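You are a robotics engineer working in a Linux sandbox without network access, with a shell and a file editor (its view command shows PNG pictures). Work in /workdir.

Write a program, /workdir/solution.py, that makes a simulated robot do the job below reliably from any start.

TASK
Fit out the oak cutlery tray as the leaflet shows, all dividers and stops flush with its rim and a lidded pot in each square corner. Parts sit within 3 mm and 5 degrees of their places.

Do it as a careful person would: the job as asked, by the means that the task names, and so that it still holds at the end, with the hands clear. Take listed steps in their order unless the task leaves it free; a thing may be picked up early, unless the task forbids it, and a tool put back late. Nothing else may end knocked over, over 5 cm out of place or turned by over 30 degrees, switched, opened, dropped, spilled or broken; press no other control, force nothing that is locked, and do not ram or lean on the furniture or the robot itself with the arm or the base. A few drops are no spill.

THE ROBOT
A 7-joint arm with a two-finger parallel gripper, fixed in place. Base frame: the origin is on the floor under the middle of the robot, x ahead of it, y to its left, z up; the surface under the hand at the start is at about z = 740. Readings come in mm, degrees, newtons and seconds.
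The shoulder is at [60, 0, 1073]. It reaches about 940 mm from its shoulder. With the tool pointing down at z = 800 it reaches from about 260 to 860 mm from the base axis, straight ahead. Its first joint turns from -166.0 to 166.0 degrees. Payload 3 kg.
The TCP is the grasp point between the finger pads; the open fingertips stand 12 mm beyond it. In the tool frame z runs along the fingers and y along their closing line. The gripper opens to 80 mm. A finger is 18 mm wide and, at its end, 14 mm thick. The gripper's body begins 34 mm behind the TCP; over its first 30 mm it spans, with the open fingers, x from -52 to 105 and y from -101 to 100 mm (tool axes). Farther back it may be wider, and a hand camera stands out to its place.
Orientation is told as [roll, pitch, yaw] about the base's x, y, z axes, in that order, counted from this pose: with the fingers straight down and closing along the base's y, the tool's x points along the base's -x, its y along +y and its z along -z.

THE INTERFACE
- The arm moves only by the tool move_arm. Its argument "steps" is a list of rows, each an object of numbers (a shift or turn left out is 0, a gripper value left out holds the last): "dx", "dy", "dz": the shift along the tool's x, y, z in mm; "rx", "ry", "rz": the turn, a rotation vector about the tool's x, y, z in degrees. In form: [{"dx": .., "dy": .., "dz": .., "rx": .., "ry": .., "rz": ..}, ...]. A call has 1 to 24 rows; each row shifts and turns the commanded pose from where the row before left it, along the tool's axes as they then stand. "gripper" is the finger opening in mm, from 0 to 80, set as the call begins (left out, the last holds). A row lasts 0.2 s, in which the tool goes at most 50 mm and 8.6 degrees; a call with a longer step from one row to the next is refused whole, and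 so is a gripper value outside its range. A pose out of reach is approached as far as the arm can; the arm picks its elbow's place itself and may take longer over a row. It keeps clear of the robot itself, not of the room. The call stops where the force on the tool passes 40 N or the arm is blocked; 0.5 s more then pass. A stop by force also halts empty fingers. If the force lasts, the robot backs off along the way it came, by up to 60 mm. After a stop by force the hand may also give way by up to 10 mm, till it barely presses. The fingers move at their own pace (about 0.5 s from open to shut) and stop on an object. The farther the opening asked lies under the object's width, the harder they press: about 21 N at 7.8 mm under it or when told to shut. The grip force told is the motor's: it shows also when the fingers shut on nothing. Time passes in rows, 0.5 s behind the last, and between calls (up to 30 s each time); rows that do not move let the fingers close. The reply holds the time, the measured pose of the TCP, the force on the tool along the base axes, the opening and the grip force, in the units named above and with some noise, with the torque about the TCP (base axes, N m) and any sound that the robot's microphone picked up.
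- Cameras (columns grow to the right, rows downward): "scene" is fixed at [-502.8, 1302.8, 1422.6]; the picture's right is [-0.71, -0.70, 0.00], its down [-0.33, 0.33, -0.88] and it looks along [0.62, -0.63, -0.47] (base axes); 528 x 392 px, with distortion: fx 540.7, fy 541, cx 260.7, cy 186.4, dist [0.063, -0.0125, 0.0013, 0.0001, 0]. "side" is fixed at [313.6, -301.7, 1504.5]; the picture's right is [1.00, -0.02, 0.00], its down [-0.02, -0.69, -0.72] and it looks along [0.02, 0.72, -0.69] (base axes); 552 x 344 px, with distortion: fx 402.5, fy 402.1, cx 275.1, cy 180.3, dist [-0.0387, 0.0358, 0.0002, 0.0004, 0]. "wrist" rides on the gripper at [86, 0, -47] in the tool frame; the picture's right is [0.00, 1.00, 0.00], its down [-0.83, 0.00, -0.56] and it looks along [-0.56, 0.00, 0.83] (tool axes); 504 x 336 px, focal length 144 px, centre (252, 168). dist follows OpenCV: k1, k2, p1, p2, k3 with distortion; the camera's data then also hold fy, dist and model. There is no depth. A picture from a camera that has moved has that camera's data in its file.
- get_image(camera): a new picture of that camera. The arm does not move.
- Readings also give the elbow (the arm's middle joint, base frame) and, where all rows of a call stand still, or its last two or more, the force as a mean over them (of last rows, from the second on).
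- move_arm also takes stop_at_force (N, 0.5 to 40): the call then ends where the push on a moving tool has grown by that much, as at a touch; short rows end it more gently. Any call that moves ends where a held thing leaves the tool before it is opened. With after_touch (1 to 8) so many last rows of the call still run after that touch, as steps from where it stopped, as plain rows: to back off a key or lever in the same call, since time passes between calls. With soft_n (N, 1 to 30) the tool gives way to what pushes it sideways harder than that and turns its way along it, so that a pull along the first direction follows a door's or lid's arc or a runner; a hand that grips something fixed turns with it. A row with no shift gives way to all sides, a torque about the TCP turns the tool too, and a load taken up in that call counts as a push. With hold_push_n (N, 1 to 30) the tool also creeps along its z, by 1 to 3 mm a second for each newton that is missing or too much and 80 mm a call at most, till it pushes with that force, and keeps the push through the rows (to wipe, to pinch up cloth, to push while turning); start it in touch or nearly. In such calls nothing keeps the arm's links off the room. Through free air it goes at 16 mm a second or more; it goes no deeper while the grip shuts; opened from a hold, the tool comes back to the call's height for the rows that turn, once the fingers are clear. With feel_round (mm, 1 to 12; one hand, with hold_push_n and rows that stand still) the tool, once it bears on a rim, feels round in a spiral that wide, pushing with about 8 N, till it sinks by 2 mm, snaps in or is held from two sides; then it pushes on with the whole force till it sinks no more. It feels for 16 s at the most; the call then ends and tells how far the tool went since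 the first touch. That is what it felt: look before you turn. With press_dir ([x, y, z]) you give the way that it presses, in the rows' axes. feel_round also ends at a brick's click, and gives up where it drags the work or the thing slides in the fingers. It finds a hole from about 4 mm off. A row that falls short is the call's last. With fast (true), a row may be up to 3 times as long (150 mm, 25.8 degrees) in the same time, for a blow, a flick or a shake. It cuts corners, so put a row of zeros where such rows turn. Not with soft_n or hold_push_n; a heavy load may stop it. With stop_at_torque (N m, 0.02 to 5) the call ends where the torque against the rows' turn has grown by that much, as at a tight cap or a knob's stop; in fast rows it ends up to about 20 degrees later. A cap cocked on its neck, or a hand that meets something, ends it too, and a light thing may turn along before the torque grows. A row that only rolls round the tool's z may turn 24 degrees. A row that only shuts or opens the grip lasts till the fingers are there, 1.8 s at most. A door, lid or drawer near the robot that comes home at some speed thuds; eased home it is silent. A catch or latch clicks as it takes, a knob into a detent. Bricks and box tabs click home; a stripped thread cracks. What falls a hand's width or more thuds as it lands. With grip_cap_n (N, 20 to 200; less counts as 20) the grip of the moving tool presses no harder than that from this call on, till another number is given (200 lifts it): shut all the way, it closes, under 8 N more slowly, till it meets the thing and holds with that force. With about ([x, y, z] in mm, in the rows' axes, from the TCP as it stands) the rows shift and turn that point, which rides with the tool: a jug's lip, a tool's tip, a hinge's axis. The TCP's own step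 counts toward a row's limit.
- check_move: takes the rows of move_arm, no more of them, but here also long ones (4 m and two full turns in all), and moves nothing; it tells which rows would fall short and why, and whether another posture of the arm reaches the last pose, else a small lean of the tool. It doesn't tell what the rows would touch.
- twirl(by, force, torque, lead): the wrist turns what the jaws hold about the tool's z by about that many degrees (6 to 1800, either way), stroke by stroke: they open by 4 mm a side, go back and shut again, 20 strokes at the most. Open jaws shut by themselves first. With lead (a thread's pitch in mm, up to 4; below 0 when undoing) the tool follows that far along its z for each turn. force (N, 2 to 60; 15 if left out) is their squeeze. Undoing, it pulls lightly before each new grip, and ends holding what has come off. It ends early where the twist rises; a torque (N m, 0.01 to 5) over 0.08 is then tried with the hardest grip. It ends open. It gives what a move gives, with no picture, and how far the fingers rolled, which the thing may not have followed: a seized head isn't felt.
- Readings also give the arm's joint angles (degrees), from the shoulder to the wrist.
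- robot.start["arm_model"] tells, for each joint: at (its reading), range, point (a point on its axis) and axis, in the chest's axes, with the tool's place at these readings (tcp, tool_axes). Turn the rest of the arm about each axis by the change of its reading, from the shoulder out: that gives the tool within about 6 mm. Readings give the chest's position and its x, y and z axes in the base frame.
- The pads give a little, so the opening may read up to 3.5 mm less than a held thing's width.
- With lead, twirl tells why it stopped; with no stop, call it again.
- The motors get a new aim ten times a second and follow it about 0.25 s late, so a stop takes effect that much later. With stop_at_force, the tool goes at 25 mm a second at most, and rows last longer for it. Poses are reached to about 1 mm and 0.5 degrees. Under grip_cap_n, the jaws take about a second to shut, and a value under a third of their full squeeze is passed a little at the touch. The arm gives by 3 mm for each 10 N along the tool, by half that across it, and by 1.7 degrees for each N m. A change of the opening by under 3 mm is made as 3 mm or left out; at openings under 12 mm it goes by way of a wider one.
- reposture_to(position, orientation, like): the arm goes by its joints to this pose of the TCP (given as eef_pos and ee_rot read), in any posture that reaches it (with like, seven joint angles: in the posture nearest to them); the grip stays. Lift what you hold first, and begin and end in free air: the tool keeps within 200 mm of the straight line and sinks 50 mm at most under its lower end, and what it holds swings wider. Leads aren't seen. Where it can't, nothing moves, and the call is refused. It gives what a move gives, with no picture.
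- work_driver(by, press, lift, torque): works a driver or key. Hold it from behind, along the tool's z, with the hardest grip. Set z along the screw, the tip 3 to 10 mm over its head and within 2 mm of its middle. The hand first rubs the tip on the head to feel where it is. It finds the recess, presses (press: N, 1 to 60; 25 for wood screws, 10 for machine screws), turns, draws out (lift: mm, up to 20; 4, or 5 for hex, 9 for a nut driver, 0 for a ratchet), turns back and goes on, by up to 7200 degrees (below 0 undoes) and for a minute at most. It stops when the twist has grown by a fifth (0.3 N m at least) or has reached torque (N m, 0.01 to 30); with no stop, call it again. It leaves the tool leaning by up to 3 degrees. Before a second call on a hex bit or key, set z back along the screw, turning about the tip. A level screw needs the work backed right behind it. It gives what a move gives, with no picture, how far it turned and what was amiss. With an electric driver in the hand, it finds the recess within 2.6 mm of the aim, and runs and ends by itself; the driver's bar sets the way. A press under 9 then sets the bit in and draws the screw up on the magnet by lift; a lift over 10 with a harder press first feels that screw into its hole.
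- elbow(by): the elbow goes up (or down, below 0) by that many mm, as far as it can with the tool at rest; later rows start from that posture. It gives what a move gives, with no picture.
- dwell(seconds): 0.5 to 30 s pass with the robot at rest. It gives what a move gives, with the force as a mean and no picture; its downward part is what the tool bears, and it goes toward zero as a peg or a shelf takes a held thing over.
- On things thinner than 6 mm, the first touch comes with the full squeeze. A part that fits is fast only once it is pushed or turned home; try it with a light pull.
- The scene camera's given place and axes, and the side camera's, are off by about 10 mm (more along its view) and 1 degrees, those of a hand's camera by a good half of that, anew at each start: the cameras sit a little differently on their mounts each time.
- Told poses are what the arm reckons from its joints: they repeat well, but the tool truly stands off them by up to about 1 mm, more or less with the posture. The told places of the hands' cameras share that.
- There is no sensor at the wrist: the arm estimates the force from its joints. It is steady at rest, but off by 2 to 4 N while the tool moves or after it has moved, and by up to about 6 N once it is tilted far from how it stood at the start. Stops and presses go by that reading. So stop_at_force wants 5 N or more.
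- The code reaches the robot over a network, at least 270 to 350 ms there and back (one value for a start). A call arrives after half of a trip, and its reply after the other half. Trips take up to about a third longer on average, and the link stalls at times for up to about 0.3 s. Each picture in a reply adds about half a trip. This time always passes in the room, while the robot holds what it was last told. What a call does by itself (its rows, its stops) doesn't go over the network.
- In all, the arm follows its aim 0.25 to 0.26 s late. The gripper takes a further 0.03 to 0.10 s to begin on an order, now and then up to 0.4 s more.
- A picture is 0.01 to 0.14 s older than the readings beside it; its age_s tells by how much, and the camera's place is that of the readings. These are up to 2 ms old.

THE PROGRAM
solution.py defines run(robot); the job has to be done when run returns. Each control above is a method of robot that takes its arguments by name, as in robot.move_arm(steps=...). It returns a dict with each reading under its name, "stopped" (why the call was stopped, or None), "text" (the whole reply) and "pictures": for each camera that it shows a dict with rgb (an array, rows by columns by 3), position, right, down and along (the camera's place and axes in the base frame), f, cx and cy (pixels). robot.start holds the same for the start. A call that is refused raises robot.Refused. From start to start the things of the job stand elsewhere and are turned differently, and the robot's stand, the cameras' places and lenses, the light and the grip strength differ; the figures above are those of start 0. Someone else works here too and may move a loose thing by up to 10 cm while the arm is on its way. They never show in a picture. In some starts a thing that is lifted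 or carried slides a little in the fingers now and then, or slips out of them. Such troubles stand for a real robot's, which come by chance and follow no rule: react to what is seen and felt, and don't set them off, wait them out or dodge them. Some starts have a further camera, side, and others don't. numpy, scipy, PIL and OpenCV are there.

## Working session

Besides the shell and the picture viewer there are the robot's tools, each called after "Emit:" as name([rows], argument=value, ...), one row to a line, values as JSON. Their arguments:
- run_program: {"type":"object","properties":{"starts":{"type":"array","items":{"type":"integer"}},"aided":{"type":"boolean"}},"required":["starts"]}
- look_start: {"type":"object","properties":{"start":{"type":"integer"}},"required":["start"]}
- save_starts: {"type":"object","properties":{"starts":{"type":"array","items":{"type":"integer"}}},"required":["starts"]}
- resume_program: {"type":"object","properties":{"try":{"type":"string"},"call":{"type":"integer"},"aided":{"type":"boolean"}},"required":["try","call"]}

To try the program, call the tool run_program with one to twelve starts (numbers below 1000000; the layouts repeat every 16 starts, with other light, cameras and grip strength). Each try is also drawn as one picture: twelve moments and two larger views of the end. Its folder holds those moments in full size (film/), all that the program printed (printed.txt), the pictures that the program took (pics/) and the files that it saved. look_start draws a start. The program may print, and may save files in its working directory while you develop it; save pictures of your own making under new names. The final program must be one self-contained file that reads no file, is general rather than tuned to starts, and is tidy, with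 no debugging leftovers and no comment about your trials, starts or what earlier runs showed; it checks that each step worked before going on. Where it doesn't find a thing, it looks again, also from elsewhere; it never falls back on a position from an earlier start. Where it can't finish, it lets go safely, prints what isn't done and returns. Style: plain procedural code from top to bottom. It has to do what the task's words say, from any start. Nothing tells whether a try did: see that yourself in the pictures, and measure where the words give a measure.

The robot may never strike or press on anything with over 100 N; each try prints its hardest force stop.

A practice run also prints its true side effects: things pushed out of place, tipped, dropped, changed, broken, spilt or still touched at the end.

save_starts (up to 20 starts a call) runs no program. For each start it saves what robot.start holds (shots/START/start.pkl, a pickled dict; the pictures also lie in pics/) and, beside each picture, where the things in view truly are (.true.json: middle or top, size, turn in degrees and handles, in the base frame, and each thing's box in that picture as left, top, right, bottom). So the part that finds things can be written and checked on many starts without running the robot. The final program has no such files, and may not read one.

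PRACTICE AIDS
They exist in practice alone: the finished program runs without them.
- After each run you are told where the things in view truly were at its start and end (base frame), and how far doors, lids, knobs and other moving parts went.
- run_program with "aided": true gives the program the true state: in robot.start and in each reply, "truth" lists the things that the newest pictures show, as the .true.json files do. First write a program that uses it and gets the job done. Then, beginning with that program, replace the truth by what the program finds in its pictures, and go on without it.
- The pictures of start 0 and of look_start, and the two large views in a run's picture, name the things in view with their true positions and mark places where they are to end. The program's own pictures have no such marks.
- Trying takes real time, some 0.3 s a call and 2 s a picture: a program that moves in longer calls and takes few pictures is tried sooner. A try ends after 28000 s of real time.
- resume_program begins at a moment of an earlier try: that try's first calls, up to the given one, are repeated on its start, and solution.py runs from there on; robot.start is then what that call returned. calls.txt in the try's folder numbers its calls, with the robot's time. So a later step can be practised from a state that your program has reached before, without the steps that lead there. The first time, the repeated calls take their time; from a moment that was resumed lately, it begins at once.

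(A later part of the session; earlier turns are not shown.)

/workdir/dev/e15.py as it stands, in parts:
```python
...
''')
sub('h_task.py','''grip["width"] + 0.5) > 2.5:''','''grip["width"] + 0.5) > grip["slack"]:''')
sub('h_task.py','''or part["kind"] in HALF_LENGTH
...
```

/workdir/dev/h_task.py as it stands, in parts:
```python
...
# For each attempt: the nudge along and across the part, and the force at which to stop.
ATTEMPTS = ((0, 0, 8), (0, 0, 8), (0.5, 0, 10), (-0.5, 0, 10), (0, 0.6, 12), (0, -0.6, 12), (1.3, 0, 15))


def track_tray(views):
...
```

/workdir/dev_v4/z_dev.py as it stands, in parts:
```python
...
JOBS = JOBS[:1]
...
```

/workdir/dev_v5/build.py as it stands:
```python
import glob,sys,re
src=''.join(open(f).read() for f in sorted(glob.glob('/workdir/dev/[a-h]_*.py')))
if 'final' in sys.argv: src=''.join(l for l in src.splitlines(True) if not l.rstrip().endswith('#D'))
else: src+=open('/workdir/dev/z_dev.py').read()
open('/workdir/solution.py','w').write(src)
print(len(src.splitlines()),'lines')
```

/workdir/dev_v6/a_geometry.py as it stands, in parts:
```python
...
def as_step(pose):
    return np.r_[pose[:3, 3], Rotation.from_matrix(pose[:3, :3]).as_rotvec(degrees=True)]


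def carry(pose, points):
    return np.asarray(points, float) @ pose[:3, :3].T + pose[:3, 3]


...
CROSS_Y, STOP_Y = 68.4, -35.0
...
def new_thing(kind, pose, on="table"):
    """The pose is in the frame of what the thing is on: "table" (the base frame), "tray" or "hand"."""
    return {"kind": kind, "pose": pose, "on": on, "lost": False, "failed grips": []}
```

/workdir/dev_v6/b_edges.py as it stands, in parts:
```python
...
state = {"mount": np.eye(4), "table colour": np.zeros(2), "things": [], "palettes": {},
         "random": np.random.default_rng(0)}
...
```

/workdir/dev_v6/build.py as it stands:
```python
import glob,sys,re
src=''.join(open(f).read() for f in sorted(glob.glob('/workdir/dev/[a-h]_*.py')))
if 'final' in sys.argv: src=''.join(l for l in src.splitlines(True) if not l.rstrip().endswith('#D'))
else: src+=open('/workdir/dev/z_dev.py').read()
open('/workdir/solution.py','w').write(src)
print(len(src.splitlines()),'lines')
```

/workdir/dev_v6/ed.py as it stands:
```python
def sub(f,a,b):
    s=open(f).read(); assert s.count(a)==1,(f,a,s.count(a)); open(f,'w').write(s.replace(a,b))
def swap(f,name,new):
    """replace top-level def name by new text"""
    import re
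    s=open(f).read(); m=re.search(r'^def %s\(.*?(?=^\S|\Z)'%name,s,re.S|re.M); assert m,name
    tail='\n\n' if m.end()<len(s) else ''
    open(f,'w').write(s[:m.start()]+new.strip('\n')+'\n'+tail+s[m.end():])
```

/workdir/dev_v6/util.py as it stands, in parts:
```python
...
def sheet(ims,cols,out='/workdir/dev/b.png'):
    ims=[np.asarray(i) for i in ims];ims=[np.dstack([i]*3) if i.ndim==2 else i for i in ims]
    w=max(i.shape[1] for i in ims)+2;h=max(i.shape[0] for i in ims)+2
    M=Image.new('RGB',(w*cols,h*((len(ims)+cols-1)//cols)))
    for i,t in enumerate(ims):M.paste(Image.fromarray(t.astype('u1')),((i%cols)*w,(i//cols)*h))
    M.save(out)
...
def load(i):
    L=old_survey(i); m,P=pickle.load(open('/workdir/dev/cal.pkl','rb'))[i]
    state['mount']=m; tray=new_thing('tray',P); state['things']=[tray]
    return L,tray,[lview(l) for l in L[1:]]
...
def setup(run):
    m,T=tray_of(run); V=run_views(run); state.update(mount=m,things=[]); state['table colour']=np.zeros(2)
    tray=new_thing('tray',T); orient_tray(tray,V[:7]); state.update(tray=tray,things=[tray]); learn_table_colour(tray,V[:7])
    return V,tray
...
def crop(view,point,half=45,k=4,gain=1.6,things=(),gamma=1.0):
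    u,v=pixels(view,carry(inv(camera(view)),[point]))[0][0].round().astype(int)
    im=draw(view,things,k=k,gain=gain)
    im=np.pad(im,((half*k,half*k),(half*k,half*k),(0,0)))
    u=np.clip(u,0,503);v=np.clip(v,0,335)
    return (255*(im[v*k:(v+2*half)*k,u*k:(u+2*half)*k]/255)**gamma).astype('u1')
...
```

```bash
cd /workdir/dev; grep -v 'fits\|locate\|  tray\|settle' /workdir/runs/029_start68/dev.txt | cut -c1-190; python3 - <<'E'
import pickle
s,c=pickle.load(open('/workdir/runs/029_start68/calls.pkl','rb'))
for k,(n,kw,r) in enumerate(c[16:32],17):
    if 'eef_pos' in r: print(k,n,len(kw.get('steps',[])),r['eef_pos'],r['joint angles'],r['gripper_width'],(r['stopped'] or '')[:50])
E
```

```text
926s c0 stopped:  [-1.90 0.50 1.80] [416.50 -700.00 912.70]
958s c16 again pot 1 [468.07 -757.93 740.63 -0.07 -0.16 -134.45]
958s c16 found True [499.92 -817.38 739.71 -0.13 1.50 -141.71] up 1.00 [walnut pot [-0.15 0.90 0.30] 39.00 0]
958s c16 plan pot 3 []
958s c16    detour 15 240 78.40 [0.00 -32.24 60.24 -100.84 100.84 41.77] 56.00 [230.00 -20.00 0.00 0.00 0.00 75.05] 43.88 10.35 45.00 92.84
979s c20 pre-grasp pot 5 0.75 [-0.16 -0.36 -0.78 -1.95 -0.17 1.01]
984s c22 gripped 55.10 56.00 [-0.46 0.61 -0.09 0.00 0.13 0.12] [0.00 0.00 0.00 0.00 0.00 0.00]
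986s c23 stopped: stopped in row 3: the held thing left the tool; the commande [-3.50 0.10 1.70] [481.60 -794.40 851.00]
986s c23 SETBACK pot it slipped out of the fingers
1014s c37 again pot 6 [500.26 -816.62 788.89 -0.76 3.56 -140.72]
1014s c37 found True [482.34 -797.70 740.27 0.79 -0.01 -145.03] up 1.00 [walnut pot [-0.06 0.79 -0.27] 35.00 0]
1014s c37 plan pot 12 []
1014s c37    detour 66 240 66.96 [0.00 -19.17 61.20 -110.40 110.40 29.58] 56.00 [290.00 -20.00 0.00 0.00 0.00 -14.95] 30.19 7.26 30.00 5.07
1032s c41 pre-grasp pot 10 0.62 [-0.03 0.37 -0.71 -0.09 -0.03 0.26]
1037s c43 gripped 55.40 56.00 [0.59 0.31 -0.20 -0.07 -0.00 0.19] [0.00 0.00 0.00 0.00 0.00 0.00]
1055s c55 set down [-0.63 0.46 1.43 -0.10 0.08 0.00] [-2.80 0.80 3.90]
1058s c57 plan pot 180 [0 1 1 2 3 3 3 3]
1063s c60 pre-grasp pot 14 0.62 [-0.09 0.69 -1.81 0.03 0.01 -0.39]
1068s c62 gripped 55.10 56.00 [0.07 0.44 0.21 0.09 0.03 -0.19] [0.00 0.00 0.00 0.00 0.00 0.00]
1081s c72 hover pot 17 0.30 [-0.16 -1.34 -1.51 -2.17 0.07 -0.04] 0.00 0
1091s c78 stopped: stopped in row 4: the force on the tool changed by as much a [-1.20 2.30 3.10] [546.70 -592.60 840.40]
1092s c80 down 18 0.42 [-0.90 2.10 2.80] 33.00 [41.50 42.05 41.63 42.19]
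1103s c90 hover pot 21 0.43 [-0.03 0.47 -0.17 1.43 -0.01 0.05] 0.00 0
1117s c100 down 22 0.41 [0.20 1.30 2.80] 33.00 [33.08 33.11 33.21 33.25]
1122s c103 down 23 0.43 [-0.10 -0.30 3.20] 4.24 [3.96 4.27 4.15 4.45]
1138s c112 seated pot 25 [0.52 0.47] [0.50 0.51 -0.00 -0.00] True
17 move_arm 24 [421.5, -696.8, 883.9] [-54.6, 58.9, -14.7, 55.8, 13.9, 66.5, -36.6] 68.1 
18 move_arm 14 [458.7, -766.4, 836.9] [-61.8, 65.5, 2.6, 64.7, 38.0, 8.1, -45.8] 68.1 
19 dwell 0 [458.9, -766.2, 836.8] [-61.8, 65.5, 2.5, 64.7, 38.0, 8.1, -45.7] 68.1 
21 move_arm 2 [482.0, -794.5, 801.2] [-61.2, 88.8, -2.9, 27.1, 23.3, 24.3, -27.1] 68.1 
22 move_arm 3 [481.8, -794.5, 801.2] [-61.2, 88.8, -2.9, 27.1, 23.3, 24.3, -27.2] 55.1 
23 move_arm 3 [481.6, -794.4, 851.0] [-60.7, 74.7, -2.0, 45.7, 26.5, 19.8, -31.4] 0.0 stopped in row 3: the held thing left the tool; th
24 move_arm 1 [481.4, -794.3, 870.4] [-60.5, 71.6, -2.3, 48.5, 26.6, 20.1, -31.3] 0.0 
25 move_arm 24 [440.4, -688.8, 927.6] [-48.5, 59.0, -25.2, 51.4, 22.5, 73.5, 59.8] 0.0 
26 move_arm 5 [441.4, -685.9, 913.4] [-47.0, 59.2, -26.8, 54.0, 24.1, 71.3, 72.0] 0.0 
27 dwell 0 [441.1, -685.9, 913.2] [-47.0, 59.2, -26.7, 54.0, 24.1, 71.4, 72.0] 0.0 
29 move_arm 16 [426.6, -690.7, 913.2] [-53.7, 56.4, -15.3, 55.8, 13.5, 69.4, -5.5] 0.0 
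30 dwell 0 [426.3, -690.7, 912.8] [-53.7, 56.4, -15.3, 55.9, 13.5, 69.4, -5.5] 0.0 
32 move_arm 18 [385.9, -713.1, 912.7] [-64.3, 55.9, -2.1, 55.4, 1.8, 68.7, -94.5] 0.0 
```

```bash
cd /workdir/dev; sed -i 's/^RESUME = .*/RESUME = None/' z_dev.py; cat > t20.py <<'E'
exec(open('util.py').read())
V,tray=setup('028_start60'); state['site']=tray['pose']; state['least support']=0.36
state['things']=[tray]+[new_thing(k,s,'tray') for k,s in JOBS[:6]]
ims=[]
for ns in ((72,73,74,75),(84,85,86,87),(108,109,110,111)):
    track_tray([V[n] for n in ns[:3]])
    for n in ns[2:]:
        p=carry(tray['pose'],[132.2,STOP_Y,50])
        print(n,as_step(inv(tray['pose'])@V[n]['tool']))
        ims.append(crop(V[n],p,half=75,k=4,gain=1.5,things=[tray,state['things'][5]]))
sheet(ims,2)
E
OMP_NUM_THREADS=1 python3 t20.py
```

```text
   tray 0.47 [0.17 0.16 0.39 -0.04 -0.01 0.11]
74 [131.9  -35.09  98.01 179.86  -0.33   0.36]
75 [ 132.58  -34.2    78.54 -179.82    0.32   -0.97]
   tray 0.49 [-0.05 -0.01 0.19 0.08 -0.02 -0.02]
86 [132.72 -34.23  96.84 179.97  -0.36   1.34]
87 [132.03 -33.84  79.22 179.86   0.22   0.71]
   tray 0.49 [0.12 0.03 0.07 0.09 -0.05 -0.07]
110 [132.05 -33.61  97.54 179.94   0.42   0.07]
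111 [133.03 -33.93  71.23 179.93  -0.33   0.08]
```

View /workdir/dev/b.png

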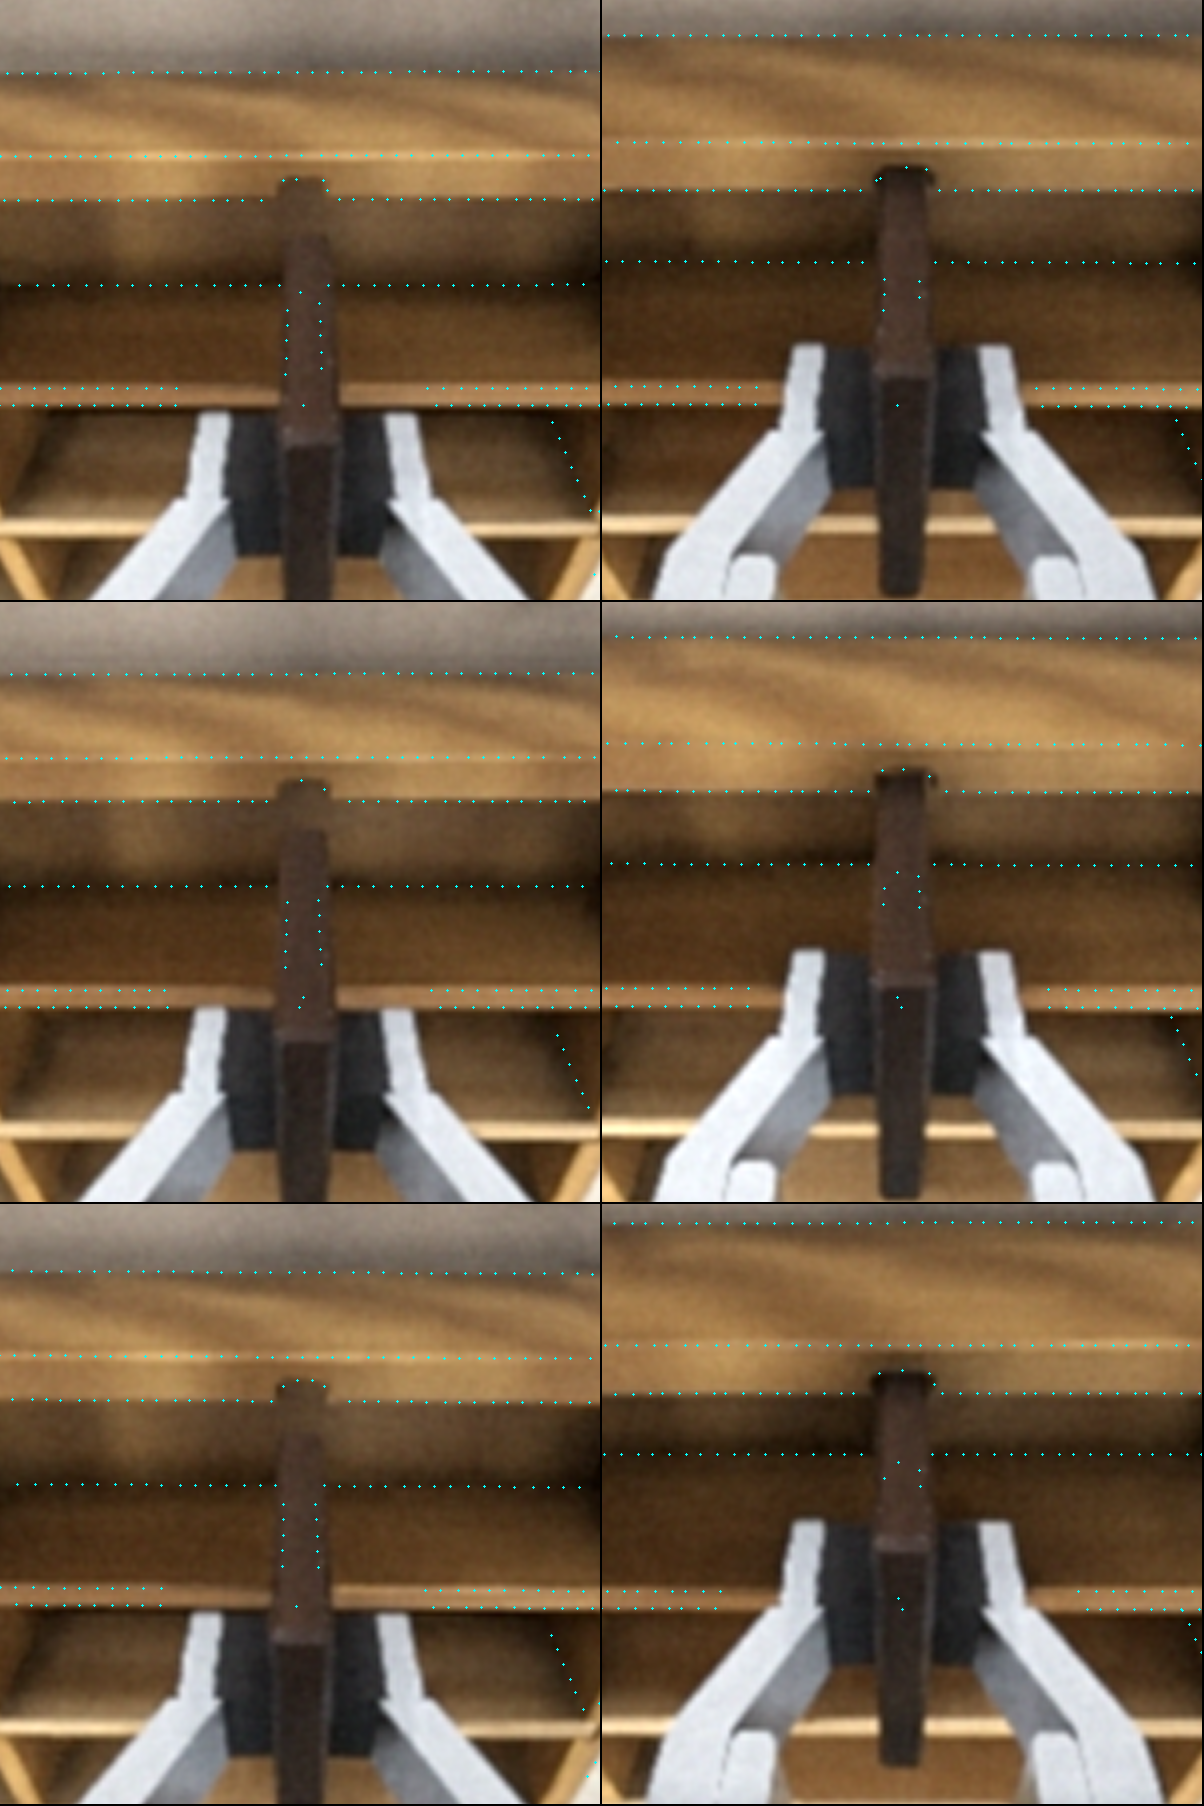

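```bash
cd /workdir/dev; cat > t21.py <<'E'
import glob,re,collections,sys
S=collections.defaultdict(list)
for f in sorted(sum([glob.glob(f'/workdir/runs/{p}_*/dev.txt') for p in sys.argv[1:]],[])):
    n=0;kind=None;H=[]
    for l in open(f):
        w=l.split()
        if w[2]=='hover': n+=1; kind=w[3]
        elif w[2]=='down' and kind and w[3].isdigit(): H.append(re.findall(r'\[([^\]]*)\]',l)[-1].split()[::2])
        elif w[2] in('seated','SETBACK','gripped') and n:
            S[kind].append(n)
            if n>2: print(f.split('/')[3],kind,n,w[2],' '.join('/'.join(f'{float(x):.1f}' for x in h) for h in H))
            n=0;H=[]
for k,v in S.items(): print(k,sorted(collections.Counter(v).items()))
E
python3 t21.py 021 022 023 024 025 028
```

```text
021_start40 stop 5 seated 41.9/42.6 42.2/41.6 42.5/42.6 42.5/42.6 33.3/33.4 0.8/1.4
021_start41 stop 3 seated 41.9/41.9 42.2/42.1 33.0/33.3 0.1/9.2
021_start46 stop 4 seated 42.9/43.5 42.6/42.6 42.7/43.3 32.7/32.9 1.2/0.9
021_start47 left 3 seated 30.7/46.5 30.8/46.1 33.1/34.2 1.6/5.8
024_start57 stop 3 seated 41.9/42.2 42.3/42.1 33.2/33.3 1.6/1.9
024_start58 stop 3 seated 41.9/41.8 42.2/42.4 32.8/33.0 1.1/1.5
028_start60 stop 7 SETBACK 40.8/41.1 41.4/41.4 42.3/41.6 41.3/41.4 41.4/42.1 42.7/41.8 41.0/41.5
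028_start61 stop 5 seated 41.6/41.9 41.6/41.8 42.1/42.0 41.9/41.5 33.0/32.9 1.5/1.9
028_start63 stop 3 seated 41.9/41.9 43.3/42.0 32.7/33.0 1.4/2.1
028_start70 plain 3 seated 30.5/43.1 29.9/41.8 32.6/30.0 2.3/1.0
cross [(1, 29), (2, 6)]
plain [(1, 64), (2, 5), (3, 1)]
left [(1, 36), (3, 1)]
right [(1, 34), (2, 1)]
stop [(1, 52), (2, 7), (3, 4), (4, 1), (5, 2), (7, 1)]
pot [(1, 62), (2, 1)]
lid [(1, 51), (2, 2)]
```

```bash
cd /workdir/dev; python3 - <<'E'
from ed import *
sub('h_task.py','''(0, -0.6, 12), (1.3, 0, 15))''','''(0, -0.6, 12),
            (1.3, 0, 15), (-1.3, 0, 15))''')
E
python3 build.py; grep -n '^DROP\|^RESUME' /workdir/solution.py
```

```text
1985 lines
1910:DROP = {}
1911:RESUME = None
```

Emit:
run_program(starts=[72,73,74,75,76,77,78,79,80,81,82,83], aided=true)

```text
start 72: the program ran to its end; ended at 1000 s after 550 calls; force stops 0; side effects: none; picture: runs/030_start72/film.png
truly, at the start (base frame, mm): cross divider middle [492.0, 315.0, 766.0], turned 45.0 degrees; housed divider middle [87.0, 679.0, 766.0], turned -45.0 degrees; plain divider middle [153.0, 613.0, 766.0], turned -45.0 degrees; plain divider middle [54.0, 712.0, 766.0], turned -45.0 degrees; housed divider middle [120.0, 646.0, 766.0], turned -45.0 degrees; lane stop middle [438.0, 156.0, 766.0], turned -45.0 degrees; walnut pot middle [518.0, 218.0, 768.0], turned 48.0 degrees; pot lid middle [647.0, 109.0, 753.0], turned -119.0 degrees; lane stop middle [506.0, 88.0, 766.0], turned -45.0 degrees; walnut pot middle [737.0, 261.0, 768.0], turned -17.0 degrees; pot lid middle [552.0, 139.0, 753.0], turned -47.0 degrees
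truly, at the end (base frame, mm): cross divider middle [370.0, 511.0, 768.0], turned 135.0 degrees; housed divider middle [252.0, 532.0, 768.0], turned -45.0 degrees; plain divider middle [299.0, 486.0, 768.0], turned -45.0 degrees; plain divider middle [345.0, 440.0, 768.0], turned -45.0 degrees; housed divider middle [392.0, 394.0, 768.0], turned -45.0 degrees; lane stop middle [203.0, 532.0, 768.0], turned -45.0 degrees; walnut pot middle [301.0, 627.0, 774.0], turned 134.0 degrees; pot lid middle [487.0, 441.0, 808.0], turned -45.0 degrees; lane stop middle [391.0, 345.0, 768.0], turned 135.0 degrees; walnut pot middle [486.0, 441.0, 774.0], turned -45.0 degrees; pot lid middle [301.0, 626.0, 808.0], turned 44.0 degrees; oak cutlery tray middle [322.0, 463.0, 765.0], turned -45.0 degrees; leaflet middle [558.0, 676.0, 873.0], turned -42.0 degrees
pot: it slipped out of the fingers
The tray is fitted out.

start 73: the program ran to its end; ended at 1032 s after 556 calls; force stops 0; side effects: none; picture: runs/030_start73/film.png
truly, at the start (base frame, mm): cross divider middle [492.0, 245.0, 766.0], turned 45.0 degrees; housed divider middle [87.0, 608.0, 766.0], turned -45.0 degrees; plain divider middle [153.0, 542.0, 766.0], turned -45.0 degrees; plain divider middle [54.0, 641.0, 766.0], turned -45.0 degrees; housed divider middle [120.0, 575.0, 766.0], turned -45.0 degrees; lane stop middle [438.0, 85.0, 766.0], turned -45.0 degrees; walnut pot middle [583.0, 176.0, 768.0], turned 177.0 degrees; pot lid middle [503.0, 127.0, 753.0], turned 123.0 degrees; lane stop middle [506.0, 18.0, 766.0], turned -45.0 degrees; walnut pot middle [612.0, -37.0, 768.0], turned 155.0 degrees; pot lid middle [624.0, 287.0, 753.0], turned 62.0 degrees
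truly, at the end (base frame, mm): cross divider middle [370.0, 441.0, 768.0], turned 135.0 degrees; housed divider middle [252.0, 462.0, 768.0], turned -45.0 degrees; plain divider middle [299.0, 416.0, 768.0], turned -45.0 degrees; plain divider middle [345.0, 370.0, 768.0], turned -45.0 degrees; housed divider middle [392.0, 324.0, 768.0], turned -45.0 degrees; lane stop middle [204.0, 461.0, 768.0], turned 135.0 degrees; walnut pot middle [300.0, 557.0, 774.0], turned -135.0 degrees; pot lid middle [486.0, 371.0, 808.0], turned 136.0 degrees; lane stop middle [391.0, 275.0, 768.0], turned 135.0 degrees; walnut pot middle [486.0, 371.0, 774.0], turned 135.0 degrees; pot lid middle [300.0, 557.0, 808.0], turned 135.0 degrees; oak cutlery tray middle [322.0, 393.0, 765.0], turned -45.0 degrees; leaflet middle [506.0, 671.0, 873.0], turned -34.0 degrees
lid: it is no longer where it was
The tray is fitted out.

start 74: the program ran to its end; ended at 922 s after 511 calls; force stops 0; side effects: none; picture: runs/030_start74/film.png
truly, at the start (base frame, mm): cross divider middle [521.0, -75.0, 766.0], turned 0.0 degrees; housed divider middle [492.0, 468.0, 766.0], turned -90.0 degrees; plain divider middle [492.0, 375.0, 766.0], turned -90.0 degrees; plain divider middle [492.0, 515.0, 766.0], turned -90.0 degrees; housed divider middle [492.0, 422.0, 766.0], turned -90.0 degrees; lane stop middle [370.0, -150.0, 766.0], turned -90.0 degrees; walnut pot middle [605.0, -186.0, 768.0], turned -141.0 degrees; pot lid middle [442.0, -157.0, 753.0], turned -18.0 degrees; lane stop middle [370.0, -245.0, 766.0], turned -90.0 degrees; walnut pot middle [428.0, -349.0, 768.0], turned 90.0 degrees; pot lid middle [586.0, -293.0, 753.0], turned 62.0 degrees
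truly, at the end (base frame, mm): cross divider middle [574.0, 150.0, 768.0], turned 90.0 degrees; housed divider middle [506.0, 248.0, 768.0], turned -90.0 degrees; plain divider middle [506.0, 183.0, 768.0], turned -90.0 degrees; plain divider middle [506.0, 118.0, 768.0], turned -90.0 degrees; housed divider middle [505.0, 52.0, 768.0], turned -90.0 degrees; lane stop middle [471.0, 282.0, 768.0], turned -90.0 degrees; walnut pot middle [606.0, 281.0, 774.0], turned -90.0 degrees; pot lid middle [606.0, 280.0, 808.0], turned 1.0 degrees; lane stop middle [471.0, 18.0, 768.0], turned 90.0 degrees; walnut pot middle [607.0, 19.0, 774.0], turned 90.0 degrees; pot lid middle [608.0, 19.0, 808.0], turned 91.0 degrees; oak cutlery tray middle [505.0, 150.0, 765.0], turned -90.0 degrees; leaflet middle [839.0, 181.0, 873.0], turned -93.0 degrees
The tray is fitted out.

start 75: the program ran to its end; ended at 888 s after 493 calls; force stops 0; side effects: none; picture: runs/030_start75/film.png
truly, at the start (base frame, mm): cross divider middle [571.0, -175.0, 766.0], turned 0.0 degrees; housed divider middle [542.0, 368.0, 766.0], turned -90.0 degrees; plain divider middle [542.0, 275.0, 766.0], turned -90.0 degrees; plain divider middle [542.0, 415.0, 766.0], turned -90.0 degrees; housed divider middle [542.0, 322.0, 766.0], turned -90.0 degrees; lane stop middle [420.0, -250.0, 766.0], turned -90.0 degrees; walnut pot middle [666.0, -251.0, 768.0], turned -108.0 degrees; pot lid middle [566.0, -260.0, 753.0], turned 111.0 degrees; lane stop middle [420.0, -345.0, 766.0], turned -90.0 degrees; walnut pot middle [567.0, -477.0, 768.0], turned -35.0 degrees; pot lid middle [678.0, -370.0, 753.0], turned -121.0 degrees; oak cutlery tray middle [555.0, 50.0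, 765.0], turned -90.0 degrees
truly, at the end (base frame, mm): cross divider middle [623.0, 50.0, 768.0], turned 90.0 degrees; housed divider middle [555.0, 148.0, 768.0], turned -90.0 degrees; plain divider middle [555.0, 83.0, 768.0], turned -90.0 degrees; plain divider middle [555.0, 17.0, 768.0], turned -90.0 degrees; housed divider middle [555.0, -48.0, 768.0], turned -90.0 degrees; lane stop middle [520.0, 182.0, 768.0], turned 90.0 degrees; walnut pot middle [656.0, 180.0, 774.0], turned 0.0 degrees; pot lid middle [656.0, 180.0, 808.0], turned 179.0 degrees; lane stop middle [520.0, -82.0, 768.0], turned 90.0 degrees; walnut pot middle [657.0, -82.0, 774.0], turned 0.0 degrees; pot lid middle [656.0, -82.0, 808.0], turned -89.0 degrees; oak cutlery tray middle [555.0, 50.0, 765.0], turned -90.0 degrees; leaflet middle [887.0, 74.0, 873.0], turned -74.0 degrees
The tray is fitted out.

start 76: the program ran to its end; ended at 952 s after 557 calls; force stops 0; side effects: none; picture: runs/030_start76/film.png
truly, at the start (base frame, mm): cross divider middle [528.0, 421.0, 766.0], turned 45.0 degrees; housed divider middle [123.0, 785.0, 766.0], turned -45.0 degrees; plain divider middle [189.0, 719.0, 766.0], turned -45.0 degrees; plain divider middle [90.0, 818.0, 766.0], turned -45.0 degrees; housed divider middle [156.0, 752.0, 766.0], turned -45.0 degrees; lane stop middle [474.0, 262.0, 766.0], turned -45.0 degrees; walnut pot middle [633.0, 187.0, 768.0], turned 31.0 degrees; pot lid middle [634.0, 412.0, 753.0], turned 94.0 degrees; lane stop middle [541.0, 194.0, 766.0], turned -45.0 degrees; walnut pot middle [780.0, 314.0, 768.0], turned -60.0 degrees; pot lid middle [647.0, 293.0, 753.0], turned 155.0 degrees
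truly, at the end (base frame, mm): cross divider middle [406.0, 617.0, 768.0], turned 135.0 degrees; housed divider middle [288.0, 638.0, 768.0], turned -45.0 degrees; plain divider middle [334.0, 592.0, 768.0], turned -45.0 degrees; plain divider middle [381.0, 546.0, 768.0], turned -45.0 degrees; housed divider middle [427.0, 499.0, 768.0], turned -45.0 degrees; lane stop middle [240.0, 638.0, 768.0], turned -45.0 degrees; walnut pot middle [337.0, 733.0, 774.0], turned 135.0 degrees; pot lid middle [337.0, 732.0, 808.0], turned 135.0 degrees; lane stop middle [427.0, 451.0, 768.0], turned -45.0 degrees; walnut pot middle [522.0, 548.0, 774.0], turned -45.0 degrees; pot lid middle [523.0, 548.0, 808.0], turned -135.0 degrees; oak cutlery tray middle [358.0, 569.0, 765.0], turned -45.0 degrees; leaflet middle [476.0, 842.0, 873.0], turned -50.0 degrees
The tray is fitted out.

start 77: the program ran to its end; ended at 1177 s after 691 calls; force stops 0; side effects: none; picture: runs/030_start77/film.png
truly, at the start (base frame, mm): cross divider middle [492.0, 315.0, 766.0], turned 45.0 degrees; housed divider middle [87.0, 679.0, 766.0], turned -45.0 degrees; plain divider middle [153.0, 613.0, 766.0], turned -45.0 degrees; plain divider middle [54.0, 712.0, 766.0], turned -45.0 degrees; housed divider middle [120.0, 646.0, 766.0], turned -45.0 degrees; lane stop middle [438.0, 156.0, 766.0], turned -45.0 degrees; walnut pot middle [575.0, 131.0, 768.0], turned -150.0 degrees; pot lid middle [486.0, 195.0, 753.0], turned 12.0 degrees; lane stop middle [506.0, 88.0, 766.0], turned -45.0 degrees; walnut pot middle [717.0, 195.0, 768.0], turned 157.0 degrees; pot lid middle [689.0, 455.0, 753.0], turned 52.0 degrees; oak cutlery tray middle [322.0, 463.0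, 765.0], turned -45.0 degrees
truly, at the end (base frame, mm): cross divider middle [371.0, 511.0, 768.0], turned 135.0 degrees; housed divider middle [254.0, 532.0, 768.0], turned -45.0 degrees; plain divider middle [300.0, 486.0, 768.0], turned -45.0 degrees; plain divider middle [346.0, 440.0, 768.0], turned -45.0 degrees; housed divider middle [392.0, 393.0, 768.0], turned -45.0 degrees; lane stop middle [205.0, 531.0, 768.0], turned -45.0 degrees; walnut pot middle [301.0, 627.0, 774.0], turned -45.0 degrees; pot lid middle [302.0, 627.0, 808.0], turned 46.0 degrees; lane stop middle [392.0, 345.0, 768.0], turned 136.0 degrees; walnut pot middle [488.0, 442.0, 774.0], turned 135.0 degrees; pot lid middle [488.0, 442.0, 808.0], turned 44.0 degrees; oak cutlery tray middle [323.0, 463.0, 765.0], turned -45.0 degrees; leaflet middle [483.0, 721.0, 873.0], turned -41.0 degrees
pot: it is no longer where it was
The tray is fitted out.

start 78: the program ran to its end; ended at 969 s after 562 calls; force stops 0; side effects: none; picture: runs/030_start78/film.png
truly, at the start (base frame, mm): cross divider middle [563.0, 386.0, 766.0], turned 45.0 degrees; housed divider middle [158.0, 750.0, 766.0], turned -45.0 degrees; plain divider middle [224.0, 684.0, 766.0], turned -45.0 degrees; plain divider middle [125.0, 783.0, 766.0], turned -45.0 degrees; housed divider middle [191.0, 717.0, 766.0], turned -45.0 degrees; lane stop middle [509.0, 226.0, 766.0], turned -45.0 degrees; walnut pot middle [682.0, 367.0, 768.0], turned 172.0 degrees; pot lid middle [574.0, 307.0, 753.0], turned -141.0 degrees; lane stop middle [576.0, 159.0, 766.0], turned -45.0 degrees; walnut pot middle [760.0, 164.0, 768.0], turned -127.0 degrees; pot lid middle [713.0, 236.0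, 753.0], turned -55.0 degrees; oak cutlery tray middle [392.0, 534.0, 765.0], turned -45.0 degrees
truly, at the end (base frame, mm): cross divider middle [441.0, 583.0, 768.0], turned 135.0 degrees; housed divider middle [324.0, 604.0, 768.0], turned -45.0 degrees; plain divider middle [370.0, 558.0, 768.0], turned -45.0 degrees; plain divider middle [416.0, 511.0, 768.0], turned -45.0 degrees; housed divider middle [462.0, 465.0, 768.0], turned -45.0 degrees; lane stop middle [274.0, 603.0, 768.0], turned -45.0 degrees; walnut pot middle [371.0, 698.0, 774.0], turned -135.0 degrees; pot lid middle [372.0, 698.0, 808.0], turned -134.0 degrees; lane stop middle [462.0, 416.0, 768.0], turned -45.0 degrees; walnut pot middle [558.0, 513.0, 774.0], turned -135.0 degrees; pot lid middle [558.0, 513.0, 808.0], turned -44.0 degrees; oak cutlery tray middle [393.0, 534.0, 765.0], turned -45.0 degrees; leaflet middle [630.0, 776.0, 873.0], turned -37.0 degrees
The tray is fitted out.

start 79: the program ran to its end; ended at 1010 s after 589 calls; force stops 0; side effects: none; picture: runs/030_start79/film.png
truly, at the start (base frame, mm): cross divider middle [492.0, 315.0, 766.0], turned 45.0 degrees; housed divider middle [87.0, 679.0, 766.0], turned -45.0 degrees; plain divider middle [153.0, 613.0, 766.0], turned -45.0 degrees; plain divider middle [54.0, 712.0, 766.0], turned -45.0 degrees; housed divider middle [120.0, 646.0, 766.0], turned -45.0 degrees; lane stop middle [438.0, 156.0, 766.0], turned -45.0 degrees; walnut pot middle [757.0, 234.0, 768.0], turned -166.0 degrees; pot lid middle [677.0, 469.0, 753.0], turned 46.0 degrees; lane stop middle [506.0, 88.0, 766.0], turned -45.0 degrees; walnut pot middle [680.0, 182.0, 768.0], turned -116.0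 degrees; pot lid middle [612.0, 74.0, 753.0], turned -71.0 degrees; oak cutlery tray middle [322.0, 463.0, 765.0], turned -45.0 degrees
truly, at the end (base frame, mm): cross divider middle [370.0, 512.0, 768.0], turned 135.0 degrees; housed divider middle [252.0, 533.0, 768.0], turned -45.0 degrees; plain divider middle [299.0, 487.0, 768.0], turned -45.0 degrees; plain divider middle [345.0, 440.0, 768.0], turned -45.0 degrees; housed divider middle [391.0, 394.0, 768.0], turned -45.0 degrees; lane stop middle [203.0, 532.0, 768.0], turned -45.0 degrees; walnut pot middle [486.0, 442.0, 774.0], turned 136.0 degrees; pot lid middle [301.0, 628.0, 808.0], turned 44.0 degrees; lane stop middle [390.0, 346.0, 768.0], turned 135.0 degrees; walnut pot middle [301.0, 628.0, 774.0], turned -45.0 degrees; pot lid middle [486.0, 441.0, 808.0], turned -45.0 degrees; oak cutlery tray middle [322.0, 463.0, 765.0], turned -45.0 degrees; leaflet middle [492.0, 705.0, 873.0], turned -54.0 degrees
The tray is fitted out.

start 80: the program ran to its end; ended at 1454 s after 776 calls; force stops 1, the hardest at 40 N; side effects: none; picture: runs/030_start80/film.png
truly, at the start (base frame, mm): cross divider middle [457.0, 351.0, 766.0], turned 45.0 degrees; housed divider middle [52.0, 714.0, 766.0], turned -45.0 degrees; plain divider middle [118.0, 648.0, 766.0], turned -45.0 degrees; plain divider middle [19.0, 747.0, 766.0], turned -45.0 degrees; housed divider middle [85.0, 681.0, 766.0], turned -45.0 degrees; lane stop middle [403.0, 191.0, 766.0], turned -45.0 degrees; walnut pot middle [566.0, 276.0, 768.0], turned 7.0 degrees; pot lid middle [481.0, 216.0, 753.0], turned -37.0 degrees; lane stop middle [470.0, 124.0, 766.0], turned -45.0 degrees; walnut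 pot middle [677.0, 246.0, 768.0], turned 94.0 degrees; pot lid middle [579.0, 114.0, 753.0], turned 126.0 degrees
truly, at the end (base frame, mm): cross divider middle [335.0, 546.0, 768.0], turned 135.0 degrees; housed divider middle [217.0, 567.0, 768.0], turned -45.0 degrees; plain divider middle [263.0, 521.0, 768.0], turned -45.0 degrees; plain divider middle [309.0, 474.0, 768.0], turned -45.0 degrees; housed divider middle [356.0, 428.0, 768.0], turned -45.0 degrees; lane stop middle [168.0, 567.0, 768.0], turned -45.0 degrees; walnut pot middle [267.0, 662.0, 774.0], turned 45.0 degrees; pot lid middle [267.0, 662.0, 808.0], turned 45.0 degrees; lane stop middle [355.0, 380.0, 768.0], turned -45.0 degrees; walnut pot middle [451.0, 475.0, 774.0], turned 135.0 degrees; pot lid middle [451.0, 475.0, 808.0], turned 135.0 degrees; oak cutlery tray middle [287.0, 498.0, 765.0], turned -45.0 degrees; leaflet middle [500.0, 763.0, 873.0], turned -62.0 degrees
plain divider: it slipped out of the fingers
plain divider: it slipped out of the fingers
The tray is fitted out.

start 81: the program ran to its end; ended at 971 s after 529 calls; force stops 0; side effects: none; picture: runs/030_start81/film.png
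truly, at the start (base frame, mm): cross divider middle [671.0, -175.0, 766.0], turned 0.0 degrees; housed divider middle [642.0, 369.0, 766.0], turned -90.0 degrees; plain divider middle [642.0, 275.0, 766.0], turned -90.0 degrees; plain divider middle [642.0, 415.0, 766.0], turned -90.0 degrees; housed divider middle [642.0, 322.0, 766.0], turned -90.0 degrees; lane stop middle [520.0, -250.0, 766.0], turned -90.0 degrees; walnut pot middle [811.0, -366.0, 768.0], turned -56.0 degrees; pot lid middle [546.0, -440.0, 753.0], turned -35.0 degrees; lane stop middle [520.0, -345.0, 766.0], turned -90.0 degrees; walnut pot middle [704.0, -287.0, 768.0], turned -40.0 degrees; pot lid middle [715.0, -390.0, 753.0], turned 140.0 degrees; oak cutlery tray middle [655.0, 50.0, 765.0], turned -90.0 degrees
truly, at the end (base frame, mm): cross divider middle [723.0, 50.0, 768.0], turned 90.0 degrees; housed divider middle [655.0, 148.0, 768.0], turned -90.0 degrees; plain divider middle [655.0, 83.0, 768.0], turned -90.0 degrees; plain divider middle [655.0, 18.0, 768.0], turned -90.0 degrees; housed divider middle [655.0, -48.0, 768.0], turned -90.0 degrees; lane stop middle [619.0, 183.0, 768.0], turned -90.0 degrees; walnut pot middle [756.0, -81.0, 774.0], turned 180.0 degrees; pot lid middle [756.0, -82.0, 808.0], turned 0.0 degrees; lane stop middle [620.0, -81.0, 768.0], turned 90.0 degrees; walnut pot middle [756.0, 182.0, 774.0], turned 0.0 degrees; pot lid middle [756.0, 182.0, 808.0], turned 180.0 degrees; oak cutlery tray middle [655.0, 50.0, 765.0], turned -90.0 degrees; leaflet middle [983.0, -25.0, 873.0], turned -81.0 degrees
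lid: it is no longer where it was
The tray is fitted out.

start 82: the program ran to its end; ended at 1049 s after 566 calls; force stops 0; side effects: none; picture: runs/030_start82/film.png
truly, at the start (base frame, mm): cross divider middle [528.0, 421.0, 766.0], turned 45.0 degrees; housed divider middle [123.0, 785.0, 766.0], turned -45.0 degrees; plain divider middle [189.0, 719.0, 766.0], turned -45.0 degrees; plain divider middle [90.0, 818.0, 766.0], turned -45.0 degrees; housed divider middle [156.0, 752.0, 766.0], turned -45.0 degrees; lane stop middle [474.0, 262.0, 766.0], turned -45.0 degrees; walnut pot middle [657.0, 130.0, 768.0], turned -21.0 degrees; pot lid middle [731.0, 463.0, 753.0], turned -168.0 degrees; lane stop middle [541.0, 194.0, 766.0], turned -45.0 degrees; walnut pot middle [553.0, 324.0, 768.0], turned 101.0 degrees; pot lid middle [611.0, 399.0, 753.0], turned 107.0 degrees; oak cutlery tray middle [357.0, 569.0, 765.0], turned -45.0 degrees
truly, at the end (base frame, mm): cross divider middle [406.0, 618.0, 768.0], turned 135.0 degrees; housed divider middle [288.0, 639.0, 768.0], turned -45.0 degrees; plain divider middle [335.0, 593.0, 768.0], turned -45.0 degrees; plain divider middle [381.0, 546.0, 768.0], turned -45.0 degrees; housed divider middle [428.0, 500.0, 768.0], turned -45.0 degrees; lane stop middle [240.0, 638.0, 768.0], turned -45.0 degrees; walnut pot middle [523.0, 548.0, 774.0], turned -46.0 degrees; pot lid middle [523.0, 548.0, 808.0], turned -46.0 degrees; lane stop middle [426.0, 452.0, 768.0], turned -45.0 degrees; walnut pot middle [336.0, 734.0, 774.0], turned 135.0 degrees; pot lid middle [337.0, 735.0, 808.0], turned 135.0 degrees; oak cutlery tray middle [358.0, 570.0, 765.0], turned -45.0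 degrees; leaflet middle [561.0, 857.0, 873.0], turned -59.0 degrees
lane stop: it slipped out of the fingers
pot: it slipped out of the fingers
The tray is fitted out.

start 83: the program ran to its end; ended at 973 s after 522 calls; force stops 0; side effects: none; picture: runs/030_start83/film.png
truly, at the start (base frame, mm): cross divider middle [528.0, 421.0, 766.0], turned 45.0 degrees; housed divider middle [123.0, 785.0, 766.0], turned -45.0 degrees; plain divider middle [189.0, 719.0, 766.0], turned -45.0 degrees; plain divider middle [90.0, 818.0, 766.0], turned -45.0 degrees; housed divider middle [156.0, 752.0, 766.0], turned -45.0 degrees; lane stop middle [474.0, 262.0, 766.0], turned -45.0 degrees; walnut pot middle [647.0, 297.0, 768.0], turned -78.0 degrees; pot lid middle [578.0, 369.0, 753.0], turned -23.0 degrees; lane stop middle [541.0, 194.0, 766.0], turned -45.0 degrees; walnut pot middle [719.0, 367.0, 768.0], turned -116.0 degrees; pot lid middle [689.0, 172.0, 753.0], turned -23.0 degrees
truly, at the end (base frame, mm): cross divider middle [405.0, 618.0, 768.0], turned 135.0 degrees; housed divider middle [288.0, 639.0, 768.0], turned -45.0 degrees; plain divider middle [334.0, 593.0, 768.0], turned -45.0 degrees; plain divider middle [380.0, 546.0, 768.0], turned -45.0 degrees; housed divider middle [427.0, 500.0, 768.0], turned -45.0 degrees; lane stop middle [239.0, 639.0, 768.0], turned -45.0 degrees; walnut pot middle [336.0, 733.0, 774.0], turned 45.0 degrees; pot lid middle [337.0, 733.0, 808.0], turned 45.0 degrees; lane stop middle [426.0, 452.0, 768.0], turned -45.0 degrees; walnut pot middle [522.0, 548.0, 774.0], turned -135.0 degrees; pot lid middle [522.0, 548.0, 808.0], turned 44.0 degrees; oak cutlery tray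 middle [357.0, 569.0, 765.0], turned -45.0 degrees; leaflet middle [606.0, 769.0, 873.0], turned -39.0 degrees
left housed divider: it slipped out of the fingers
left housed divider: it slipped out of the fingers
The tray is fitted out.
```

```bash
cd /workdir/dev; ls /workdir/runs | tail -3; grep -v 'fits\|locate\|  tray\|settle' /workdir/runs/030_start80/dev.txt | sed -n '/SETBACK/,$p' | cut -c1-175 | head -75; python3 t21.py 030
```

```text
030_start81
030_start82
030_start83
286s c157 SETBACK plain it slipped out of the fingers
310s c170 again plain 40 [143.50 613.09 815.12 0.19 0.09 48.50]
310s c170 found True [105.01 647.89 761.83 83.64 41.33 41.04] up -0.01 [plain divider [-0.51 0.44 0.42] 106.00 90]
310s c170 plan plain 0 []
310s c170    detour 780 48 10.40 [0.00 0.00 25.50 127.28 -127.28 -0.00] 13.00 [-370.00 -30.00 0.00 0.00 0.00 75.08] 0.09 25.42 0.00 25.72
310s c170 make room lid
331s c174 pre-grasp lid 44 0.62 [-0.69 0.54 -0.69 -0.05 -0.00 0.85]
336s c176 gripped 12.90 13.00 [-0.15 0.42 0.66 -0.16 0.03 -0.05] [0.00 0.00 0.00 0.00 0.00 0.00]
359s c189 set down [-0.02 0.97 0.34 0.10 -0.10 0.35] [-1.70 1.40 -0.70]
362s c191 plan plain 0 []
362s c191    detour 0 1 inf
362s c191    slides 72 32 412 [[31 180.00] [32 180.00] [32 180.00] [43 180.00]]
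362s c191 slide [-213.68 -19.66 37.58 176.63 -34.67 0.00] [14.09 -103.04 0.00] True
374s c193 stopped: stopped in row 16: the force on the tool changed by as much  [-0.80 -0.20 2.80] [121.80 635.60 778.30]
374s c193    down True [-1.24 0.26 -0.72 -0.10 -0.10 -0.10] [-0.80 -0.20 2.80]
383s c196    slid [0.65 0.59 1.48 -0.10 -0.20 -0.10] [-0.70 -0.70 0.20]
410s c210 again plain 48 [54.36 581.04 761.83 83.64 41.33 41.04]
410s c210 found True [78.01 585.92 763.77 111.87 46.19 27.19] up -0.48 [plain divider [-1.58 0.72 0.90] 135.00 120]
410s c210 plan plain 18 []
410s c210    detour 36 1 74.06 [-110.00 0.00 1.00 0.00 -0.00 -0.00] 8.00 [267.05 20.24 42.71 116.47 -116.32 -20.51] 15.99 128.56 20.00 6.74
427s c212 unwound [66.50 -30.60 17.80 132.30 9.20 77.30 -38.50]
433s c215 pre-grasp plain 52 0.69 [0.16 -0.22 -0.72 0.46 -0.15 -0.20]
440s c218 gripped 7.60 8.00 [0.00 0.40 -0.00 -0.07 0.08 -0.05] [0.00 6.04 2.46 45.00 0.00 0.00]
441s c219 stopped: stopped in row 3: the held thing left the tool; the commande [-1.70 1.20 -0.20] [3.90 504.60 833.20]
441s c219 SETBACK plain it slipped out of the fingers
470s c233 again plain 53 [81.66 582.41 833.63 152.74 63.14 8.28]
470s c233 found True [97.94 556.82 783.86 -155.38 -63.05 7.47] up -0.97 [plain divider [-0.41 0.62 -0.44] 134.00 167]
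470s c233 plan plain 194 []
470s c233    detour 340 1 60.12 [-110.00 0.00 12.00 0.00 -0.00 -0.00] 8.00 [267.05 20.24 42.71 116.47 -116.32 -20.51] 13.17 129.07 20.00 6.40
485s c236 pre-grasp plain 57 0.78 [-1.93 -1.07 0.24 0.02 0.74 -0.22]
490s c238 gripped 8.00 8.00 [0.25 0.40 0.09 0.21 -0.24 -0.02] [0.00 0.00 0.00 0.00 0.00 0.00]
517s c252 set down [-0.21 0.85 -0.72 -0.15 0.12 0.58] [-0.20 1.20 2.00]
545s c267 again plain 61 [489.96 322.84 783.68 64.22 -157.26 -27.75]
545s c267 found True [506.43 303.77 744.43 44.47 -99.20 -98.38] up -0.01 [plain divider [-0.03 1.58 -0.24] 172.00 90]
545s c267 plan plain 0 []
545s c267    detour 0 1 inf
545s c267    slides 72 22 83 [[29 157.50] [30 157.50] [30 157.50] [30 157.50]]
545s c267 slide [274.66 14.87 22.16 170.39 -40.42 22.43] [22.35 64.22 0.00] True
568s c269 stopped: stopped in row 16: the force on the tool passed its limit at [-1.20 0.70 1.70] [491.40 313.30 762.80]
568s c269    down True [-0.11 0.30 -0.70 0.09 -0.10 0.02] [-1.20 0.70 1.70]
575s c271    slid [-1.51 1.22 -1.49 -0.01 -0.20 0.02] [-1.50 0.50 1.80]
604s c286 again plain 65 [554.05 328.47 744.43 44.47 -99.20 -98.38]
604s c286 found True [525.47 313.13 744.23 43.58 -98.59 -99.42] up 0.01 [plain divider [-0.21 1.06 -0.41] 166.00 90]
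604s c286 plan plain 0 []
604s c286    detour 0 1 inf
604s c286    slides 72 26 67 [[28 157.50] [28 157.50] [28 157.50] [29 135.00]]
604s c286    detour 621 72 10.58 [0.00 0.00 52.00 127.28 -127.28 0.00] 56.00 [-220.00 -30.00 0.00 0.00 0.00 75.08] 0.26 68.15 0.00 34.59
604s c286 make room pot
625s c289 pre-grasp pot 69 0.63 [0.22 0.91 0.10 -0.07 0.01 -0.36]
630s c291 gripped 55.30 56.00 [-0.16 -0.30 0.06 0.06 0.00 0.06] [0.00 0.00 0.00 0.00 0.00 0.00]
653s c304 set down [0.02 -0.10 0.92 0.09 -0.23 0.24] [-1.00 3.20 0.80]
656s c306 plan plain 18 []
656s c306    detour 36 1 36.61 [30.00 9.50 22.00 90.00 -0.00 -0.00] 44.00 [276.63 20.25 16.05 60.39 -60.32 -74.48] 0.48 12.22 12.00 7.51
663s c309 pre-grasp plain 73 0.55 [0.02 -0.17 -0.48 0.02 0.10 -0.20]
668s c311 gripped 43.10 44.00 [-0.71 -0.31 -0.08 -0.04 0.30 -0.11] [0.00 0.00 0.00 0.00 0.00 0.00]
684s c323 set down [-0.42 0.10 0.19 -0.07 0.11 0.07] [-0.70 -0.10 -1.10]
712s c338 again plain 77 [497.16 315.94 756.19 36.68 -88.42 -109.28]
712s c338 found True [497.85 314.53 743.46 29.31 -69.19 -118.70] up 0.49 [plain divider [0.91 0.17 -0.31] 136.00 61]
712s c338 plan plain 27 []
712s c338    righting 4.90 [30.01 33.96 34.90 38.85] 0.49
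712s c338 slide [296.90 -3.72 19.00 180.00 0.11 0.00] [-38.85 -0.05 0.00] False
730s c340    down False [-0.33 -0.03 0.30 0.00 0.00 0.09] [-0.40 1.80 -0.60]
735s c342    slid [2.81 0.05 -0.30 0.00 0.00 0.09] [4.20 -4.30 -0.60]
766s c358 again plain 81 [477.44 334.90 743.46 29.31 -69.19 -118.70]
766s c358 found True [477.67 335.69 739.99 0.11 -0.34 -135.22] up 1.00 [plain divider [0.40 1.23 0.01] 135.00 0]
766s c358 plan plain 399 [4 7 9 9 10 13 12 16]
780s c361 pre-grasp plain 85 0.58 [-0.55 -0.73 0.04 0.00 0.03 0.06]
784s c363 gripped 8.00 8.00 [-0.21 -0.28 -0.06 -0.02 0.09 0.04] [0.00 0.00 0.00 0.00 0.00 0.00]
809s c375 hover plain 88 0.80 [-0.41 -0.67 1.28 -0.01 -0.07 -0.22] 0.00 0
851s c409 down 89 0.77 [2.10 2.70 -0.50] 33.00 [34.27 34.26 31.88 31.87]
856s c412 down 90 0.76 [-0.20 4.20 -0.70] 1.00 [1.59 1.59 1.47 1.46]
875s c421 seated plain 92 [0.69 0.64] [-0.11 -0.09 0.45 0.46] True
875s c421 plan left 440 [1 4 4 7 7 7 7 9]
883s c424 pre-grasp left 93 0.58 [-0.06 0.01 -0.09 -0.00 -0.02 0.01]
888s c426 gripped 8.00 8.00 [0.02 0.14 -0.72 -0.26 0.23 0.06] [0.00 0.00 0.00 0.00 0.00 0.00]
030_start73 stop 4 seated 44.7/45.0 45.4/45.4 45.3/45.9 33.0/33.2 -3.6/2.9
030_start76 stop 3 seated 42.9/42.6 42.7/42.2 33.1/33.1 2.2/1.1
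030_start77 cross 5 seated 41.9/43.3 28.1/38.5 28.8/38.5 29.5/38.1 31.5/33.4 -0.0/1.9
030_start77 stop 5 seated 41.9/40.8 41.7/41.5 42.1/41.0 40.0/39.8 32.9/33.6 1.6/3.7
030_start78 stop 4 seated 42.0/41.9 41.7/41.9 41.4/42.1 32.9/33.1 0.8/0.9
cross [(1, 11), (5, 1)]
plain [(1, 23), (2, 1)]
left [(1, 11), (2, 1)]
right [(1, 12)]
stop [(1, 17), (2, 3), (3, 1), (4, 2), (5, 1)]
pot [(1, 23), (2, 1)]
lid [(1, 22), (2, 2)]
```

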